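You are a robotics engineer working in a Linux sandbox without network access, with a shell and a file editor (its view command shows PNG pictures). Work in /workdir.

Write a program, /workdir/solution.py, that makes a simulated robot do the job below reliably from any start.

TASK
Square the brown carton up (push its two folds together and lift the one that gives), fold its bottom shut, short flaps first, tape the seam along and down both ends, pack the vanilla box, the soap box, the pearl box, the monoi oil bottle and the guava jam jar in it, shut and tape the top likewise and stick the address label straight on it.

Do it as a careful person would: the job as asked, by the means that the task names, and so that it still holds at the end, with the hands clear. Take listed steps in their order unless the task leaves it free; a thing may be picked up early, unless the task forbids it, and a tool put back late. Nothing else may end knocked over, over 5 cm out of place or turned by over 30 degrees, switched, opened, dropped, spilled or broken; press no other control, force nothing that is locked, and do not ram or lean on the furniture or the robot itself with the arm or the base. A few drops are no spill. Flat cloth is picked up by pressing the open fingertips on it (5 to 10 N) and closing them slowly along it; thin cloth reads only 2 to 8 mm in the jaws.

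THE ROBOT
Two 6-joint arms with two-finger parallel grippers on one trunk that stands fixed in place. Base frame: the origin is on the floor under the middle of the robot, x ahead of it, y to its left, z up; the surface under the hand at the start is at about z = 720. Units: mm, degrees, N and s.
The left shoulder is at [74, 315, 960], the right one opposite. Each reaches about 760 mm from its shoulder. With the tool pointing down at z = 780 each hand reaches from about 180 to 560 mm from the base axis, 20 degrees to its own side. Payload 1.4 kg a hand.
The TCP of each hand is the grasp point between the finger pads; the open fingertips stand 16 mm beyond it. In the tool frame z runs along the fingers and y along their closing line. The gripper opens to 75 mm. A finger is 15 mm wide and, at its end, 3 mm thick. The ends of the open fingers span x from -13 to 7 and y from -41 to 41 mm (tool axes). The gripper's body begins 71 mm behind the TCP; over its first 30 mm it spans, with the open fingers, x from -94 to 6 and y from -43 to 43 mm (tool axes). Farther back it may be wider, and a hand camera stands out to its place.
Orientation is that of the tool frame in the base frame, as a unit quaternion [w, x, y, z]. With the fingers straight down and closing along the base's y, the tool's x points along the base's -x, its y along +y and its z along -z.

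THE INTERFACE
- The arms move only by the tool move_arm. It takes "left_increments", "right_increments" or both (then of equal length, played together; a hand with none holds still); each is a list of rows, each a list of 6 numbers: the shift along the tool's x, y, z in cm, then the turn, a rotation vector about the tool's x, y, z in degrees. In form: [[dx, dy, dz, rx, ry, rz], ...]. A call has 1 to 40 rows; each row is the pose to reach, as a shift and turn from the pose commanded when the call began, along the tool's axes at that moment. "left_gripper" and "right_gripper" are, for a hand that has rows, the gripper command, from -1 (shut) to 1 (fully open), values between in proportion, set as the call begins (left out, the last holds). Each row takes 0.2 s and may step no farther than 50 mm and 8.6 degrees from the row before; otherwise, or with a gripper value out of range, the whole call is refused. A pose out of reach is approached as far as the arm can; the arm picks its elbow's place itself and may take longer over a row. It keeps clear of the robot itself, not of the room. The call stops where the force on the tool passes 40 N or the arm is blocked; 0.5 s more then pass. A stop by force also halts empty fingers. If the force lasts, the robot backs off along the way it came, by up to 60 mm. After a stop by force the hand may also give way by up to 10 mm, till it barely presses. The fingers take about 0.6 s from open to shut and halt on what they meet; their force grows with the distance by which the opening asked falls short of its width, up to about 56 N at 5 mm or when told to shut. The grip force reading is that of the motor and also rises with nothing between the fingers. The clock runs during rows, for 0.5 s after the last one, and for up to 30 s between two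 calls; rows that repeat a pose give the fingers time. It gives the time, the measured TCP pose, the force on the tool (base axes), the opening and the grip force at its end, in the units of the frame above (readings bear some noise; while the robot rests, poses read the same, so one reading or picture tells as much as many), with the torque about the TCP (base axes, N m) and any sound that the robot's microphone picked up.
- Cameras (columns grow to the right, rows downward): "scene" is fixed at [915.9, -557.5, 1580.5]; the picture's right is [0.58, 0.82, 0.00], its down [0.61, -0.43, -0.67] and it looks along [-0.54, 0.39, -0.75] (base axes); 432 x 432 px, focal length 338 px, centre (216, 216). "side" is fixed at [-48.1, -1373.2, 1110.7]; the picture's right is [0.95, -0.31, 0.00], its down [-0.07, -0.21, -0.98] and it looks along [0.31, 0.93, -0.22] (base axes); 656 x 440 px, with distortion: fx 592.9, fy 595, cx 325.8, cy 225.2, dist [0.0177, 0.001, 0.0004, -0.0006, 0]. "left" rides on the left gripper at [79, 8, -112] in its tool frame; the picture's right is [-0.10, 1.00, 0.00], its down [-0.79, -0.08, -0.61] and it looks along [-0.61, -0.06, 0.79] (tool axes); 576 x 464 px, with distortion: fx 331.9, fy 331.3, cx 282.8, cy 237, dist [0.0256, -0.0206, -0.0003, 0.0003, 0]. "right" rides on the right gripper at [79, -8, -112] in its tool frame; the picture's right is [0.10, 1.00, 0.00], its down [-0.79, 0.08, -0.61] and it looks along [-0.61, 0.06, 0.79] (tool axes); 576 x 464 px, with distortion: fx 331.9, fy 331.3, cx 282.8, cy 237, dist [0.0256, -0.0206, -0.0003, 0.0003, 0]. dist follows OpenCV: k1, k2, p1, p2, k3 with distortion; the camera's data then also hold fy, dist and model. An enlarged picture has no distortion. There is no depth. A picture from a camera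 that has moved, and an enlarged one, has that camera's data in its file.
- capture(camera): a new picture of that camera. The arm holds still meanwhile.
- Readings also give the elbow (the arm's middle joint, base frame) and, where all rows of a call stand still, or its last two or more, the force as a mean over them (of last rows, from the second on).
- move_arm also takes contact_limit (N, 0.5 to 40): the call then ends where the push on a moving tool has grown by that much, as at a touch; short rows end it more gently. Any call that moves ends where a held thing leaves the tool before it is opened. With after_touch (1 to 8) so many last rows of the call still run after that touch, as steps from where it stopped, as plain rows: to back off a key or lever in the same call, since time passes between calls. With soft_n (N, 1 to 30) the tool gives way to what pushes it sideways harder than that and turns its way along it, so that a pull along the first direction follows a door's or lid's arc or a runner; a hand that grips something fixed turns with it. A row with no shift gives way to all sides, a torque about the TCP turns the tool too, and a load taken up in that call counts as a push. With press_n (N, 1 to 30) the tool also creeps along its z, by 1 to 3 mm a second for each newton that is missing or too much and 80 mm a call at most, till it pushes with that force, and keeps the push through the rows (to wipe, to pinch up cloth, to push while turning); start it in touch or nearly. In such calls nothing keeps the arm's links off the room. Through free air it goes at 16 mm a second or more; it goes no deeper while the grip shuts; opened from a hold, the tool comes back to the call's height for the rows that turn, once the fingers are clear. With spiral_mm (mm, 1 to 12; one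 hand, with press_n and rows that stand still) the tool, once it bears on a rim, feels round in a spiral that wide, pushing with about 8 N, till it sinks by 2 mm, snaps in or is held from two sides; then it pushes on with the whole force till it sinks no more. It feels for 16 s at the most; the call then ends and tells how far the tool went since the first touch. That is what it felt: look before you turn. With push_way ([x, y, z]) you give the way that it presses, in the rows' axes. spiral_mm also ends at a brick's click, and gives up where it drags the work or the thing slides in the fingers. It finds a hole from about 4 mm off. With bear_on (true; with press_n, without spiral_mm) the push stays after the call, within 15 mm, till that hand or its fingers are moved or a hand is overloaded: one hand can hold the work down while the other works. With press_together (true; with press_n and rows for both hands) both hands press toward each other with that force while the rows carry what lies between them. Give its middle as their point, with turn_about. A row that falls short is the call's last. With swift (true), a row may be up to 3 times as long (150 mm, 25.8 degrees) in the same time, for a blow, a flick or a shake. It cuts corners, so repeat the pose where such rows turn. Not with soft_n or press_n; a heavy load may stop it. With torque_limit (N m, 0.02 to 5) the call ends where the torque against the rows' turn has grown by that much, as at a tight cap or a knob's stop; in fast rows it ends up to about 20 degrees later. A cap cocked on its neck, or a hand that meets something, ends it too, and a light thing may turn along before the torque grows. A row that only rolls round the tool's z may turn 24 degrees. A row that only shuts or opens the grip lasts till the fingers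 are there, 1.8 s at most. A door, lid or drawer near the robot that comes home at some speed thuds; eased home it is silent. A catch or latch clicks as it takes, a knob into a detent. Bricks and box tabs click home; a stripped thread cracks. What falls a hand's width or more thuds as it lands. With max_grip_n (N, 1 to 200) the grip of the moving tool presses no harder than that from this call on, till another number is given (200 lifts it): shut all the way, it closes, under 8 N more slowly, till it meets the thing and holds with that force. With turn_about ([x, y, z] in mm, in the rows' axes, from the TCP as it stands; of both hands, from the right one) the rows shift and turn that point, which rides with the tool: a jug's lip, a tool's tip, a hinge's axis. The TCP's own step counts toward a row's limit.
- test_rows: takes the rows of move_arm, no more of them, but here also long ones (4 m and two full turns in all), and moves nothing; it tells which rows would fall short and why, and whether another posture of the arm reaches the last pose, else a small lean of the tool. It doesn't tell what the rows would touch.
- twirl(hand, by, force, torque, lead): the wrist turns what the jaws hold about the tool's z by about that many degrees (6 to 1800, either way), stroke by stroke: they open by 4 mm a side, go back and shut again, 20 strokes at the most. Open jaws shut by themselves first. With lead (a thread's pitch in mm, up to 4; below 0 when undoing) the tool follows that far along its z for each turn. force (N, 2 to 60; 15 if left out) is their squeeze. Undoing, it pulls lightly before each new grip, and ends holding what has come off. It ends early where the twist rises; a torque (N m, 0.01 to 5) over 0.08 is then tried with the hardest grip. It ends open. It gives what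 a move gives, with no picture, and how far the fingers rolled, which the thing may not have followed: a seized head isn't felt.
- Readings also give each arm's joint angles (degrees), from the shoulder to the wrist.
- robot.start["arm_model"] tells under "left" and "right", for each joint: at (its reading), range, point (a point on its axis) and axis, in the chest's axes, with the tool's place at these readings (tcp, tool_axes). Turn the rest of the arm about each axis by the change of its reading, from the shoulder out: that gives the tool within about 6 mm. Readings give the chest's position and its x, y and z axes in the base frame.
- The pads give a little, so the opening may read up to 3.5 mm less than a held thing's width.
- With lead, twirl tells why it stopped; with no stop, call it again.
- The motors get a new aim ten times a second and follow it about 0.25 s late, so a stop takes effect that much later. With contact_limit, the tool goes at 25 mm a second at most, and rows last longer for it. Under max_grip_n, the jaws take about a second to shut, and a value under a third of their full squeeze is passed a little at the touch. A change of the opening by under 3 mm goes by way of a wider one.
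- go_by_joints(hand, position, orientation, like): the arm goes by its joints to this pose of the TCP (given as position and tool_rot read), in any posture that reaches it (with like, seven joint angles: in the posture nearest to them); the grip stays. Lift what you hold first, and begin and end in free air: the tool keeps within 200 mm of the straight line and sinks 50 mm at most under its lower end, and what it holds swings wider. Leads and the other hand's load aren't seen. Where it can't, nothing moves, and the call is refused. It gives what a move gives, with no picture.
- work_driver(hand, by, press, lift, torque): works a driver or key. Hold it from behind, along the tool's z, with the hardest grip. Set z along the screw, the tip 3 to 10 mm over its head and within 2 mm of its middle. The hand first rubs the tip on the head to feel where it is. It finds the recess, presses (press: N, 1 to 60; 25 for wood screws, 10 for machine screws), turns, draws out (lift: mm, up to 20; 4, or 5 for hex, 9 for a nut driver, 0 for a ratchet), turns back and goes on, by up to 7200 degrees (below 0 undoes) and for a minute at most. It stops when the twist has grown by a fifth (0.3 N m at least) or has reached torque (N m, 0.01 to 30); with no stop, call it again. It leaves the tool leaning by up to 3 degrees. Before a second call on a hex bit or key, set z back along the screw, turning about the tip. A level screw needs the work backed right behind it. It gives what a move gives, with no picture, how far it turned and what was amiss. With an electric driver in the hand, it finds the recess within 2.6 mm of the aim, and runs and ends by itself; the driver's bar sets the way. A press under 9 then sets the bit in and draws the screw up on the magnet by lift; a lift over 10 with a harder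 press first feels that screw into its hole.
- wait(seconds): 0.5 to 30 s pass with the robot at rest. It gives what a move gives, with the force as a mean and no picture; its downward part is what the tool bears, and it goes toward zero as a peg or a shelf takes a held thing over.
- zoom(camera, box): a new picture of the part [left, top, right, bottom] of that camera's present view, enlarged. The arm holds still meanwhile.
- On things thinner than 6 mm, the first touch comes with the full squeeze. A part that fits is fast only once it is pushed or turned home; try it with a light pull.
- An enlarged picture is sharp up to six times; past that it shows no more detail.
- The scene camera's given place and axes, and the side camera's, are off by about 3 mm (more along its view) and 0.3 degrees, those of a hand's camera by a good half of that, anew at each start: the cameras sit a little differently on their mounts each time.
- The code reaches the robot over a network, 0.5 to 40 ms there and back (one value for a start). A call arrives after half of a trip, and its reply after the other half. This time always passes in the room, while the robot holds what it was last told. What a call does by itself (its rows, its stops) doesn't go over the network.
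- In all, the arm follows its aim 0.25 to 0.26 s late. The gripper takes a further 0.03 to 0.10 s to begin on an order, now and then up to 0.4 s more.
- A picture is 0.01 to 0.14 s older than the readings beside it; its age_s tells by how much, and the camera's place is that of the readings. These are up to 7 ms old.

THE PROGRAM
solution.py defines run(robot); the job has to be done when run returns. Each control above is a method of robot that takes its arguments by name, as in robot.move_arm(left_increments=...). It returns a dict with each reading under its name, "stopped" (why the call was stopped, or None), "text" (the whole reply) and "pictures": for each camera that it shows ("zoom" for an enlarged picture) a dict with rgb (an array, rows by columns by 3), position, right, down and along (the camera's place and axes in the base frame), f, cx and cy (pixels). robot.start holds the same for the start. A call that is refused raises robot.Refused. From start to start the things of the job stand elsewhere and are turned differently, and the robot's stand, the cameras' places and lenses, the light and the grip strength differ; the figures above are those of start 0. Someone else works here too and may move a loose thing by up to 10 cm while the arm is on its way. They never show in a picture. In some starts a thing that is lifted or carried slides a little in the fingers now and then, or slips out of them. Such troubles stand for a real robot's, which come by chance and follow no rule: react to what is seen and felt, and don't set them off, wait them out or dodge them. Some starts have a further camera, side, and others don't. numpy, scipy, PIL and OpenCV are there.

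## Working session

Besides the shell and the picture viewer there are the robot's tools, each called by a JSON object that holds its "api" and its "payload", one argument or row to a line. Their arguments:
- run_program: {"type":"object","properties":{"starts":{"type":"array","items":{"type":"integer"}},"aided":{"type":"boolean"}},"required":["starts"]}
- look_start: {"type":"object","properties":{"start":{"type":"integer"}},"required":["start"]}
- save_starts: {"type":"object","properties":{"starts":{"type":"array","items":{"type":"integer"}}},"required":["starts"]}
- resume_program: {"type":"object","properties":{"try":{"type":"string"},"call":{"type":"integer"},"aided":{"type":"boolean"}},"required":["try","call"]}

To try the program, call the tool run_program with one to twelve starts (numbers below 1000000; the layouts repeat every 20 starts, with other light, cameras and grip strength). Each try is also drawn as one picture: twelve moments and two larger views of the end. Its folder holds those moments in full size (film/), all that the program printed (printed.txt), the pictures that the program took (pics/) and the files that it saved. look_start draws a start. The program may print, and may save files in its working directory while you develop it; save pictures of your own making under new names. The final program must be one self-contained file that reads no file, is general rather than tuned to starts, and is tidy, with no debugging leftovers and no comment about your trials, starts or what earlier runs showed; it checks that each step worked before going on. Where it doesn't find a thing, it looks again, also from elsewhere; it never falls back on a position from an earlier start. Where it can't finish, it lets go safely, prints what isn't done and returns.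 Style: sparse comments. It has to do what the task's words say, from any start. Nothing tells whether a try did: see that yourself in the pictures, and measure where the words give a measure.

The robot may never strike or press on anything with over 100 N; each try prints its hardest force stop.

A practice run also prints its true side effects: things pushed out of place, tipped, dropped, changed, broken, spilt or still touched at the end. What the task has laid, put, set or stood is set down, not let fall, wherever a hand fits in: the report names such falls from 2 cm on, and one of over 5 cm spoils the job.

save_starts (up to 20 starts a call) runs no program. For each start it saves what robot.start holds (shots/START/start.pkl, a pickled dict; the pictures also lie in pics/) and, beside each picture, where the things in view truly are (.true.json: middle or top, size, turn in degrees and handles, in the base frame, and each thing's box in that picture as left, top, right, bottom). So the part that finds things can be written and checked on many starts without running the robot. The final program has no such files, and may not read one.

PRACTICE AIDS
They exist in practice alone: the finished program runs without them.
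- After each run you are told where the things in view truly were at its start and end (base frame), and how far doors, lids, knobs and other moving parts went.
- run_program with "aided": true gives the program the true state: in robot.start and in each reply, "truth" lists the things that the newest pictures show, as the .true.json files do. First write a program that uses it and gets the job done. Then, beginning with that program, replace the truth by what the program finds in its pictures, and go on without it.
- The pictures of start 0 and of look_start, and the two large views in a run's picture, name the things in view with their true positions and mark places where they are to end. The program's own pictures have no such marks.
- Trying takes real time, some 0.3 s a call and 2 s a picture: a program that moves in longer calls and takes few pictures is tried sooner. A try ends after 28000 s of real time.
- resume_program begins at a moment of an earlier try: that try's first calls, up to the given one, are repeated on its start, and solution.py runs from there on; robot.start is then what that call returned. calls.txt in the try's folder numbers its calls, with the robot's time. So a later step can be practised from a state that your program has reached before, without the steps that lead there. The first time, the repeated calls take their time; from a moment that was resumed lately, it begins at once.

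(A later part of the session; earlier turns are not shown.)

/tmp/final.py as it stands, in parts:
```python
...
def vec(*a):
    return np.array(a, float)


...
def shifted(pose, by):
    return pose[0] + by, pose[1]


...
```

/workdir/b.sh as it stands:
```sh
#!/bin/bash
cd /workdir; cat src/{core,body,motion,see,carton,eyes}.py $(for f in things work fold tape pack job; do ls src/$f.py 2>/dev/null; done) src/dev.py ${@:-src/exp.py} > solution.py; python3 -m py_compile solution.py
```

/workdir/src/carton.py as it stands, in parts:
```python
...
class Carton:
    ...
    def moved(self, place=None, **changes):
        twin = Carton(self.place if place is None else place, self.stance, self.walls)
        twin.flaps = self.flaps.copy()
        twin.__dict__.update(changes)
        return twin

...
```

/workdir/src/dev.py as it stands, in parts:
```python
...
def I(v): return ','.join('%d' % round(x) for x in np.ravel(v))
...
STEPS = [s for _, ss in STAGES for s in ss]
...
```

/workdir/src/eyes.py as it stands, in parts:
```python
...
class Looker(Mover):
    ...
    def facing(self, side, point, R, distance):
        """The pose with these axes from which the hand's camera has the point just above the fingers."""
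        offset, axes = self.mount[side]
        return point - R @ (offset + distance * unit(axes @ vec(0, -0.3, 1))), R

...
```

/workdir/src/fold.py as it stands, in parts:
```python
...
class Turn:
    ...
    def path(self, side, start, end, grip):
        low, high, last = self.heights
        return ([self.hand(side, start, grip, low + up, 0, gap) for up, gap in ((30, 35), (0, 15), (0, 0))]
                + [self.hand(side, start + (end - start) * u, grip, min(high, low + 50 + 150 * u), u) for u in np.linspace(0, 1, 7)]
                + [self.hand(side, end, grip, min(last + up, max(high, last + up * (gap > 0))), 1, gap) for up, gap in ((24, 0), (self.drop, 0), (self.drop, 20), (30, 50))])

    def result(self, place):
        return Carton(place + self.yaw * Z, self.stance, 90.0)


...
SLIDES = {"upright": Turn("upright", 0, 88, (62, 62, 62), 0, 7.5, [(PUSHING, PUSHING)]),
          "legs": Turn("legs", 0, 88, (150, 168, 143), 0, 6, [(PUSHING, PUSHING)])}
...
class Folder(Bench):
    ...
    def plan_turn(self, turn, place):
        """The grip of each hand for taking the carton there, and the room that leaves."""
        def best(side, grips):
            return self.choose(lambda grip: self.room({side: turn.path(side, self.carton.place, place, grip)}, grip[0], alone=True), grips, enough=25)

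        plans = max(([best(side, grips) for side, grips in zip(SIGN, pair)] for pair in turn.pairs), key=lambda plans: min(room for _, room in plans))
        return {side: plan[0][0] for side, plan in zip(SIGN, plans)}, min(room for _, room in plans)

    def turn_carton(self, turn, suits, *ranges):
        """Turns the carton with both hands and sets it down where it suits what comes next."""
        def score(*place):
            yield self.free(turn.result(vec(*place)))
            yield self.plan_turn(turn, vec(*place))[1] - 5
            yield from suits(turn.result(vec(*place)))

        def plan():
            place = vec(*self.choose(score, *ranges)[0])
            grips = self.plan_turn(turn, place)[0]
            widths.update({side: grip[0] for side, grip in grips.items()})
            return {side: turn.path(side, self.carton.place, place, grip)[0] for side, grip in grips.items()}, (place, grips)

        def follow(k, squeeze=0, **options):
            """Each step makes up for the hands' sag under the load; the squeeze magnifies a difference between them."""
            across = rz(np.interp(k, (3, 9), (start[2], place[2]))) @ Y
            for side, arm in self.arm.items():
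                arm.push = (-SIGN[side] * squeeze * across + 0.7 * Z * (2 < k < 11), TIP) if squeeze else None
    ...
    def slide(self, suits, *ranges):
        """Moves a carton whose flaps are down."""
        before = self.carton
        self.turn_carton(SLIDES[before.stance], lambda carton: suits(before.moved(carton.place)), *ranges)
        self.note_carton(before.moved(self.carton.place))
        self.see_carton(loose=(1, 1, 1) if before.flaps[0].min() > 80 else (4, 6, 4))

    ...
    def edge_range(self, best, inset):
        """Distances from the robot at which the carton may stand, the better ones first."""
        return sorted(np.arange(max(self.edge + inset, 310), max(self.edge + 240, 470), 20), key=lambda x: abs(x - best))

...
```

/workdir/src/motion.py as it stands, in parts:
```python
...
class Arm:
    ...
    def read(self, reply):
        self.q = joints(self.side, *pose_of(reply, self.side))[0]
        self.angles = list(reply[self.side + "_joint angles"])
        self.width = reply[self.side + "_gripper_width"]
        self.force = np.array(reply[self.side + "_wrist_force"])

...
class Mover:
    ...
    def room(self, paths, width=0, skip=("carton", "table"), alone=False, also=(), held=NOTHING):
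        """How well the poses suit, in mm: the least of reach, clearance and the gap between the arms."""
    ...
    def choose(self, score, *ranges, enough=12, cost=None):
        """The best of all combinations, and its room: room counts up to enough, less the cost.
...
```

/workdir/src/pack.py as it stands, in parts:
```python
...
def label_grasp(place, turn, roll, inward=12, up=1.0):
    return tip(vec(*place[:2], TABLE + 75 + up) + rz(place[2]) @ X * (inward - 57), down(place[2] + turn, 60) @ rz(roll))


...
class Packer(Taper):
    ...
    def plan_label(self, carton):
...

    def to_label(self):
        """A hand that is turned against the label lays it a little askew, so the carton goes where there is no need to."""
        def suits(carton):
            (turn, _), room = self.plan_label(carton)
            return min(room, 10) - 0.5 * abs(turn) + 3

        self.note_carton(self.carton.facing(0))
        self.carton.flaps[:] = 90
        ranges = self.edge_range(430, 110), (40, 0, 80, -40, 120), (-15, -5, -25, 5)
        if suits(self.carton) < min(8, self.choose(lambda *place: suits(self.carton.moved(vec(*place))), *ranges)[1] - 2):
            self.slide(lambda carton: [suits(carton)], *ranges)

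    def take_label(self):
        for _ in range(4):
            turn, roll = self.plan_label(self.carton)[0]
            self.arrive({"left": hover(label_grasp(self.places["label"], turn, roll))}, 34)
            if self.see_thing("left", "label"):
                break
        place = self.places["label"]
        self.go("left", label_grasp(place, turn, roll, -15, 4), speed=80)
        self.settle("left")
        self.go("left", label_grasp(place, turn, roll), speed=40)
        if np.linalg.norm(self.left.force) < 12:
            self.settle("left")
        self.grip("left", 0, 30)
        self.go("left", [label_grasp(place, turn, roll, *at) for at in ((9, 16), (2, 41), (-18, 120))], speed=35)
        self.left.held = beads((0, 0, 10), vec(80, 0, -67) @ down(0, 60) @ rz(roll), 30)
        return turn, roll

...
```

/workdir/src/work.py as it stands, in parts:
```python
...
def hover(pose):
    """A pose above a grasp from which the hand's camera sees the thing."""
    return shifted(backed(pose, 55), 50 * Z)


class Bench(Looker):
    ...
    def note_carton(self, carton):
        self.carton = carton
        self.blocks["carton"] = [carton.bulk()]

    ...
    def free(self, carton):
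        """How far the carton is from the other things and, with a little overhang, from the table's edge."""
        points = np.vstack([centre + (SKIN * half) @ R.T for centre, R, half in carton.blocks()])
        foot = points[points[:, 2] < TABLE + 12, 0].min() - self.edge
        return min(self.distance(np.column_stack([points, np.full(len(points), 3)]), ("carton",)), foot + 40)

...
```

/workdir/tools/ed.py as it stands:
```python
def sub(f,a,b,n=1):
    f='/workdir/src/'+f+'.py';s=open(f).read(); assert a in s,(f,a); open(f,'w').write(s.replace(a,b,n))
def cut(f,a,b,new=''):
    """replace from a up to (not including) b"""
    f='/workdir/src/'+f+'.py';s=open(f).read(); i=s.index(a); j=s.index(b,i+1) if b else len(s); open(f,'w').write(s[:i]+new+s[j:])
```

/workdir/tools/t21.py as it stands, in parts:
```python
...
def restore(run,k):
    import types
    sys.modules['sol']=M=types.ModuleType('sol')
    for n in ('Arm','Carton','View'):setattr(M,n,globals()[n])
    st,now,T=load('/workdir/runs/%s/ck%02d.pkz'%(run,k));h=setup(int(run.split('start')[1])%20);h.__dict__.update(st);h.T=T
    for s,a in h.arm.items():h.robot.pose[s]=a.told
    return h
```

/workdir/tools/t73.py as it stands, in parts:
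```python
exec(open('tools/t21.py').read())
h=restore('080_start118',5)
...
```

```bash
cd /workdir && cat > /tmp/e4.py <<'EOF'
exec(open('tools/ed.py').read())
sub('fold','''    def turn_carton(self, turn, suits, *ranges):
        """Turns the carton with both hands and sets it down where it suits what comes next."""
        def score(*place):
            yield self.free(turn.result(vec(*place)))
            yield self.plan_turn(turn, vec(*place))[1] - 5
            yield from suits(turn.result(vec(*place)))

        def plan():
            place = vec(*self.choose(score, *ranges)[0])
''','''    def plan_place(self, turn, suits, *ranges):
        def score(*place):
            yield self.free(turn.result(vec(*place)))
            yield self.plan_turn(turn, vec(*place))[1] - 5
            yield from suits(turn.result(vec(*place)))

        return self.choose(score, *ranges)

    def turn_carton(self, turn, suits, *ranges):
        """Turns the carton with both hands and sets it down where it suits what comes next."""
        def plan():
            place = vec(*self.plan_place(turn, suits, *ranges)[0])
''')
cut('pack','    def to_label(self):','    def take_label','''    def to_label(self):
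        """A hand that is turned against the label lays it a little askew, so the carton goes where there is no need to."""
        def suits(carton):
            (turn, _), room = self.plan_label(self.carton.moved(carton.place))
            return [min(room, 10) - 0.5 * abs(turn) + 3]

        self.note_carton(self.carton.facing(0))
        self.carton.flaps[:] = 90
        ranges = self.edge_range(430, 110), (40, 0, 80, -40, 120), (-15, -5, -25, 5)
        if suits(self.carton)[0] < min(8, self.plan_place(SLIDES["upright"], suits, *ranges)[1] - 2):
            self.slide(suits, *ranges)

''')
EOF
python3 /tmp/e4.py; ./b.sh; sed -n 1,66p src/fold.py; cat > tools/t75.py <<'EOF'
exec(open('tools/t21.py').read())
import glob
for d in sorted(glob.glob('runs/079_*')+glob.glob('runs/080_start11[2-9]')+glob.glob('runs/082_*')):
    run=d.split('/')[1]
    k=STEPS.index('to_label')
    if not os.path.exists(d+'/ck%02d.pkz'%k): continue
    h=restore(run,k);h.out=[]
    h.note_carton(h.carton.facing(0));p0=h.carton.place.copy();a=h.plan_label(h.carton)
    def gr(turn,roll):
        grasp = label_grasp(h.places["label"], turn, roll)
        return h.room({"left": [grasp, hover(grasp), shifted(grasp, 120 * Z)]}, 34, ("label", "table", "carton"), True)
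    t=time.time();h.to_label();b=h.plan_label(h.carton)
    print(run[-3:],I(p0),a[0],'%d'%a[1],'->',I(h.carton.place),b[0],'%d'%b[1],'label',I(h.places['label']),'grasp',[int(gr(t,r)) for r in (90,-90) for t in (0,-12,12)],[o for o in h.out if 'label' not in o],'%.0fs'%(time.time()-t),flush=True)
EOF
timeout 200 python3 tools/t75.py
```

```text
# Squaring, turning and folding the carton

FORK, LONG_REACH = 24.0, 68.0
CORNER = vec(7, 0, 16)
SQUARING = {"left": 0, "right": FORK}


def stop_pose(carton, along, pitch, out=0.0, up=0.0):
    """The shut fingertips on the table, against the left fold."""
    return tip(carton.floor(along, 125 + out, up), rz(carton.yaw) @ rx(-30) @ down(0, pitch), CORNER)


def fork_pose(carton, along, pitch, angle, out=0.0, up=0.0, lean=None):
    """The parted fingers astride the right fold, when the walls stand at this angle."""
    lean = lean or np.interp(angle, (15, 70, 90, 135), (10, 35, 40, 25))
    t, l = np.radians([max(angle, 1), lean])
    inner = min(FORK / np.cos(l), FORK * (np.sin(l) / np.tan(t) + np.cos(l)) - CARD * np.sin(t))
    point = carton.floor(along, inner - out - LENGTH / 2 - WIDTH * np.cos(t), 7 + WIDTH * np.sin(t) + up)
    return tip(point, rz(carton.yaw) @ rx(lean) @ down(0, pitch), CORNER + FORK / 2 * Y)


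def slid(carton, a=0.0, b=0.0):
    return carton.moved(carton.place + rz(carton.yaw) @ vec(a, b, 0))


class Turn:
    """A way to take the carton between the fingertips of both hands, turn it end over end and set it down elsewhere.

    A grip is the opening, how far the hand slants toward the wall, and its lean and its roll at the start and at the end.
    """

    def __init__(self, stance, yaw, half, heights, ahead, force, pairs):
        self.stance, self.yaw, self.half, self.heights = stance, yaw, half, heights
        self.ahead, self.force, self.pairs = ahead, force, pairs
        self.drop = 7 * (stance == "legs")

    def hand(self, side, place, grip, height, part, gap=0.0):
        width, slant, leans, rolls = grip
        s, (middle, R) = SIGN[side], standing(place, TABLE + height)
        point = middle + R @ vec(self.ahead * part, s * (self.half + gap), 0)
        axes = R @ ry(-np.interp(part, (0, 1), leans)) @ rx(-s * slant) @ down() @ rz(-s * np.interp(part, (0, 1), rolls))
        return touching(point, axes, s * R[:, 1]) if width else tip(point, axes)

    def path(self, side, start, end, grip):
        low, high, last = self.heights
        return ([self.hand(side, start, grip, low + up, 0, gap) for up, gap in ((30, 35), (0, 15), (0, 0))]
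                + [self.hand(side, start + (end - start) * u, grip, min(high, low + 50 + 150 * u), u) for u in np.linspace(0, 1, 7)]
                + [self.hand(side, end, grip, min(last + up, max(high, last + up * (gap > 0))), 1, gap) for up, gap in ((24, 0), (self.drop, 0), (self.drop, 20), (30, 50))])

    def result(self, place):
        return Carton(place + self.yaw * Z, self.stance, 90.0)


# The open hand turns with the wall and keeps the tube from shearing; the shut one is its pivot
SPANNING = [(60, slant, (lean, lean - 90), (roll, roll)) for roll in (-90, 90) for slant in (58, 68) for lean in (55, 45, 65, 75)]
PIVOTING = [(0, slant, (lean, lean), (-20, -20)) for slant in (45, 35) for lean in (20, 35, 5)]
ROLLING = [(0, 55, (55 + lean, lean), (roll - 55, roll + 95)) for lean in (0, 10, 20, -10) for roll in (0, -12, -24)]
PUSHING = [(0, 50, (lean, lean), (0, 0)) for lean in (20, 30, 40, 10)]
FLIP = Turn("legs", 90, 123, (112, 199, 141), 25, 10, [(SPANNING, PIVOTING), (PIVOTING, SPANNING)])
OVER = Turn("upright", 0, 88, (126, 197, 70), 0, 6.5, [(ROLLING, ROLLING)])
SLIDES = {"upright": Turn("upright", 0, 88, (62, 62, 62), 0, 7.5, [(PUSHING, PUSHING)]),
          "legs": Turn("legs", 0, 88, (150, 168, 143), 0, 6, [(PUSHING, PUSHING)])}


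100 405,10,-88 (0, -90) 13 -> 405,10,-88 (0, -90) 13 label 568,296,-1 grasp [50, 46, 65, 50, 65, 46] ['place(433,40,-15):-235'] 1s
101 406,-26,79 (-12, -90) -159 -> 406,-26,79 (-12, -90) -159 label 515,245,0 grasp [38, 27, 59, 26, 35, 29] ['place(430,40,-15):-224'] 1s
102 398,6,-87 (0, -90) 13 -> 398,6,-87 (0, -90) 13 label 533,425,-9 grasp [18, -54, 41, 86, 86, 62] ['place(425,40,-15):-236'] 1s
103 466,2,-87 (0, -90) 13 -> 466,2,-87 (0, -90) 13 label 702,337,-16 grasp [31, 2, 56, 86, 86, 86] ['place(480,40,-15):-311'] 1s
104 415,1,-87 (0, -90) 7 -> 415,1,-87 (0, -90) 13 label 665,248,0 grasp [86, 74, 86, 59, 80, 33] ['place(429,40,-15):-233'] 1s
105 414,7,-88 (0, -90) 13 -> 414,7,-88 (0, -90) 13 label 534,365,0 grasp [28, 23, 35, 44, 67, 31] ['place(433,40,-15):-242'] 1s
106 411,6,-88 (0, -90) 13 -> 411,6,-88 (0, -90) 13 label 670,336,-4 grasp [66, 40, 68, 76, 76, 66] ['place(421,40,-15):-236'] 1s
108 461,8,-88 (0, -90) 13 -> 461,8,-88 (0, -90) 13 label 758,368,-1 grasp [61, 37, 81, 86, 86, 70] ['place(471,40,-15):-300'] 1s
109 422,8,-87 (0, -90) 13 -> 422,8,-87 (0, -90) 13 label 550,440,0 grasp [39, 5, 50, 78, 86, 59] ['place(422,40,-15):-254'] 1s
110 422,6,-87 (0, -90) 13 -> 422,6,-87 (0, -90) 13 label 665,296,1 grasp [84, 61, 86, 70, 86, 47] ['place(429,40,-15):-274'] 1s
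111 399,6,-88 (0, -90) 12 -> 399,6,-88 (0, -90) 13 label 603,299,16 grasp [78, 79, 69, 34, 61, 2] ['place(430,40,-15):-231'] 1s
112 423,7,-87 (0, -90) 13 -> 423,7,-87 (0, -90) 13 label 669,389,8 grasp [74, 52, 86, 78, 86, 56] ['place(432,40,-15):-286'] 1s
113 412,6,-88 (0, -90) 13 -> 412,6,-88 (0, -90) 13 label 605,443,-10 grasp [15, -53, 45, 86, 86, 86] ['place(438,40,-15):-242'] 1s
114 405,0,-87 (0, -90) 13 -> 405,0,-87 (0, -90) 13 label 564,398,0 grasp [56, 26, 61, 73, 86, 59] ['place(430,40,-15):-252'] 1s
115 401,5,-88 (0, -90) 13 -> 401,5,-88 (0, -90) 13 label 589,426,9 grasp [65, 39, 86, 86, 86, 68] ['place(430,40,-15):-258'] 1s
116 418,8,-87 (0, -90) 13 -> 418,8,-87 (0, -90) 13 label 614,392,-22 grasp [-4, -80, 29, 86, 86, 86] ['place(438,40,-15):-247'] 1s
117 411,0,-87 (0, -90) 13 -> 411,0,-87 (0, -90) 13 label 615,348,0 grasp [74, 48, 86, 81, 86, 59] ['place(421,40,-15):-266'] 1s
118 405,8,-87 (0, -90) 13 -> 405,8,-87 (0, -90) 13 label 597,430,-29 grasp [-90, -153, -40, 79, 69, 86] ['place(436,40,-15):-210'] 1s
120 422,-59,13 (-12, 90) 12 -> 427,40,-15 (0, 90) 13 label 564,298,0 grasp [49, 45, 64, 48, 63, 45] [] 0s
122 434,-114,7 (0, 90) -3 -> 434,-114,7 (0, 90) -3 label 534,426,-9 grasp [17, -54, 41, 86, 86, 62] ['place(436,40,-15):-6'] 1s
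123 478,-113,0 (0, 90) 11 -> 478,-113,0 (0, 90) 11 label 699,337,-16 grasp [30, 0, 54, 86, 86, 86] [] 0s
124 435,-89,8 (-12, 90) 12 -> 423,40,-5 (0, 90) 13 label 666,245,0 grasp [86, 74, 86, 59, 80, 33] [] 0s
125 413,-53,14 (-12, 90) 12 -> 436,40,-15 (0, 90) 13 label 533,366,-1 grasp [29, 21, 34, 46, 69, 32] [] 0s
127 430,-114,2 (0, 90) 7 -> 430,-114,2 (0, 90) 7 label 664,332,-17 grasp [39, 8, 65, 86, 86, 86] [] 0s
128 462,-138,-2 (0, 90) 11 -> 462,-138,-2 (0, 90) 11 label 765,369,-3 grasp [59, 35, 80, 86, 77, 71] [] 0s
129 442,-75,7 (0, 90) 11 -> 442,-75,7 (0, 90) 11 label 548,438,0 grasp [38, 4, 50, 78, 86, 59] ['place(427,40,-15):-2'] 1s
131 391,-50,13 (0, 90) 7 -> 391,-50,13 (0, 90) 7 label 604,301,15 grasp [83, 77, 78, 34, 61, 3] [] 0s
135 388,-52,19 (-12, 90) 4 -> 410,40,-15 (0, 90) 13 label 587,423,8 grasp [64, 37, 86, 85, 86, 70] [] 0s
```

```bash
cd /workdir && python3 - <<'EOF'
exec(open('tools/ed.py').read())
sub('pack','*ranges)[1] - 2):','*ranges)[1] + 8):')
EOF
grep -A14 "== 10 to_label" runs/082_start122/log.txt | cut -c1-140 | head -24; ./b.sh; (timeout 200 python3 tools/t20.py "[0,9,18]" > /tmp/o0.txt 2>&1 &); timeout 200 python3 tools/t20.py "[1,12,16]" | cut -c1-170; sleep 3; cut -c1-170 /tmp/o0.txt; python3 tools/wrap.py solution.py && python3 -m py_compile solution.py && python3 tools/unused.py; diff <(cat old/final_1435.py) solution.py
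```

```text
== 10 to_label
  choose to_label/plan_label ['0', '90'] -4
  choose approach/plan ['436', '40', '-15'] -6
m592 t1006 arrive/travel r e2,-1,1 F-2,1,0  
m593 t1010 arrive/travel l e-2,-1,0 F0,-1,2  
  SAW v114 67/67/66 upright [ 433.4 -114.4    7.1] w88 88,90,89,90 90,90,90,90 off 0 
m597 t1012 turn_carton/follow l e1,1,1 F-2,0,2 r e2,0,0 F2,0,1  
m598 t1013 turn_carton/settle l e0,-1,0 F-1,2,1 r e-4,1,-1 F-1,0,0  
m599 t1014 turn_carton/settle r e3,0,2 F-3,2,1  
m600 t1015 turn_carton/follow l e0,1,-1 F-2,2,0 r e1,-1,-2 F3,-1,-2  
m601 t1016 turn_carton/follow l e0,-1,1 F-1,8,1 r e0,1,-2 F2,-7,-2  
m602 t1017 turn_carton/follow l e0,-1,1 F-2,9,0 r e0,1,-1 F2,-8,-2  
m603 t1018 <genexpr>/follow l e-2,-4,0 F-1,6,-1 r e0,-1,-1 F3,-9,-2  brow=442,-177,777,-176,90 guav=440,-92,756,156,0 mono=432,-132,762,11,0
m604 t1018 <genexpr>/follow l e-3,-4,-1 F-3,7,0 r e0,-1,-2 F0,-7,-2  brow=438,-152,777,-180,90 guav=441,-66,756,152,0 mono=431,-105,763,7,0 
m605 t1020 <genexpr>/follow l e-2,-3,-1 F-1,6,-1 r e-1,0,-2 F3,-8,-2  brow=432,-125,777,176,90 guav=442,-40,756,148,0 mono=428,-79,763,3,0 p
# 1 edge 175 355,-15,0 ?tape375,-426,10 0.33
   square 355,-151,0 cpu0 slide0,-25
   fold_short 390,0,100 cpu0 REACH travel r -1
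   seal 412,-116,5 cpu1 drag410,-110,5:46
   pack_all 400,-30,-100 cpu1 drag400,-30,-100:89
   seal 391,-80,10 cpu6 bring(390,-80,10):3 drag395,-55,-45:77 drag390,-80,10:80 slant(22):3 roller((5,0)):-15 beside(15,45):-7 roller((5,0)):-13
   t763 calls 387 cpu 12
# 12 edge 310 526,164,4 ?tape567,-239,2 0.40
   seal 422,-86,5 cpu1 drag420,-80,5:35 beside(-90,46):4
   pack_all 430,100,-30 cpu1 drag425,50,-110:23 drag430,100,-30:61 pack(9,0):-172 restage mono355,330,6
   to_short 405,0,-90 cpu0 drag405,0,-90:104
   seal 441,-80,10 cpu3 drag422,-40,-40:65 drag440,-80,10:76
   t802 calls 409 cpu 7
# 16 edge 265 419,83,15
   square 419,-32,15 cpu0 slide-30,0
   seal 437,-116,5 cpu1 drag435,-110,5:44
   pack_all 405,100,-30 cpu1 drag400,50,-105:28 drag405,100,-30:77 pack(34,-6):-25 restage soap310,530,43
   to_short 400,0,-90 cpu0 drag400,0,-90:105
   seal 436,-80,10 cpu4 drag418,-40,-40:68 drag435,-80,10:77
   to_label 435,40,-15 cpu0 label(0,90):-1
   t794 calls 413 cpu 9
# 0 edge 223 405,35,0 ?tape420,-377,9 0.37
   seal 435,-116,5 cpu1 drag433,-110,5:47
   pack_all 403,100,-30 cpu1 drag398,30,-105:66 drag403,100,-30:80
   to_short 398,0,-90 cpu0 drag398,0,-90:106
   seal 434,-80,10 cpu6 drag416,-40,-40:69 drag433,-80,10:77
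   t791 calls 398 cpu 11
# 9 edge 214 396,164,23 ?tape434,-241,11 0.39
   seal 412,-86,5 cpu1 drag410,-80,5:41
   pack_all 394,100,-30 cpu1 drag389,70,-110:26 drag394,100,-30:66
   to_short 390,0,-90 cpu0 drag390,0,-90:106
   seal 431,-80,10 cpu3 drag380,-40,-40:90 step_toward(1,0,0):3 drag430,-80,10:77
   to_label 431,-80,10 cpu1 place(424,40,-15):-6
   t771 calls 380 cpu 9
# 18 edge 232 417,116,-21
   square 377,12,-21 cpu0 REACH raise_walls l -5 REACH travel l 0
   seal 424,-116,5 cpu1 drag422,-110,5:53
   pack_all 392,100,-30 cpu1 drag397,70,-105:35 drag392,100,-30:74 pack(34,-6):-4 restage soap392,330,-25
   to_short 407,0,-90 cpu0 drag407,0,-90:104
   seal 423,-50,15 cpu4 drag414,-25,-38:78 drag422,-50,15:80
   to_label 422,0,-15 cpu0 label(12,90):-11
   t812 calls 408 cpu 9
unused: []
2611 lines; >140: 17 >120: 106 173
1732,1733c1732
<     def turn_carton(self, turn, suits, *ranges):
<         """Turns the carton with both hands and sets it down where it suits what comes next."""
---
>     def plan_place(self, turn, suits, *ranges):
1738a1738,1741
>         return self.choose(score, *ranges)
> 
>     def turn_carton(self, turn, suits, *ranges):
>         """Turns the carton with both hands and sets it down where it suits what comes next."""
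1740c1743
<             place = vec(*self.choose(score, *ranges)[0])
---
>             place = vec(*self.plan_place(turn, suits, *ranges)[0])
2015c2018
<     def plan_beside(self, carton, pose, width, rows, *ranges):
---
>     def plan_beside(self, carton, pose, width, rows, *ranges, waiting=(), berth=0):
2017a2021,2022
>             for gun, height in itertools.product(waiting, (0, 55)):
>                 yield gap(self.left.balls(pose(carton, *option, height), width), self.right.balls(gun, 22)) - berth
2028,2029c2033,2034
<     def plan_straddle(self, carton):
<         return self.plan_beside(carton, straddle_pose, 60, (HALFWAY,), (0, -10, -20, 15, -30), (50, 55, 45))
---
>     def plan_straddle(self, carton, **gun):
>         return self.plan_beside(carton, straddle_pose, 60, (HALFWAY,), (0, -10, -20, 15, -30), (50, 55, 45), **gun)
2148a2154,2162
>     def come_over_seam(self, twists):
>         """Brings the left hand over the long flaps while the gun waits at the far wall; gives how it is held, or None."""
>         waiting = [roller_pose(self.carton, self.right.hold, twists, *at) for at in FAR_WALL[:2]]
>         for berth in (23, 45, 70):
>             straddle = self.plan_straddle(self.carton, waiting=waiting, berth=berth)[0]
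>             if self.go("left", straddle_pose(self.carton, *straddle, 55), speed=80):
>                 return straddle
>             self.resume_track(self.left)
> 
2152,2153d2165
<         if not self.go("left", straddle_pose(self.carton, *straddle, 55), speed=80):
<             return False
2163c2175
<     def tape(self):
---
>     def tape(self, swing):
2180c2192
<         point, straddle = gun.hold[0] + gun.hold[1] @ ROLLER, self.plan_straddle(self.carton)[0]
---
>         point = gun.hold[0] + gun.hold[1] @ ROLLER
2184c2196,2197
<         if not self.shut_long(straddle):
---
>         straddle = self.come_over_seam(twists)
>         if not (straddle and self.shut_long(straddle)):
2215c2228
<         self.carton = slid(self.carton, b=-4 * (self.carton.stance == "legs"))
---
>         self.carton = slid(self.carton, b=-swing * (self.carton.stance == "legs"))
2258c2271
<         for _ in range(10):
---
>         for attempt in range(10):
2265c2278
<                 strips += self.tape()
---
>                 strips += self.tape(swing=(6.5, 11)[strips % 2])
2273c2286
<             if self.taped() > (0.7 if strips > 1 else 0.98) and strips:
---
>             if self.taped() > np.interp(strips, (1, 3), (0.98, 0.7)) and (strips or attempt > 4):
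2510a2524,2528
>         """A hand that is turned against the label lays it a little askew, so the carton goes where there is no need to."""
>         def suits(carton):
>             (turn, _), room = self.plan_label(self.carton.moved(carton.place))
>             return [min(room, 10) - 0.5 * abs(turn) + 3]
> 
2512,2515c2530,2533
<         if self.plan_label(self.carton)[1] < 5:
<             self.carton.flaps[:] = 90
<             self.slide(lambda carton: [self.plan_label(carton)[1] + 3],
<                        self.edge_range(430, 110), (40, 0, 80, -40, 120), (-15, -5, -25, 5))
---
>         self.carton.flaps[:] = 90
>         ranges = self.edge_range(430, 110), (40, 0, 80, -40, 120), (-15, -5, -25, 5)
>         if suits(self.carton)[0] < min(8, self.plan_place(SLIDES["upright"], suits, *ranges)[1] + 8):
>             self.slide(suits, *ranges)
```

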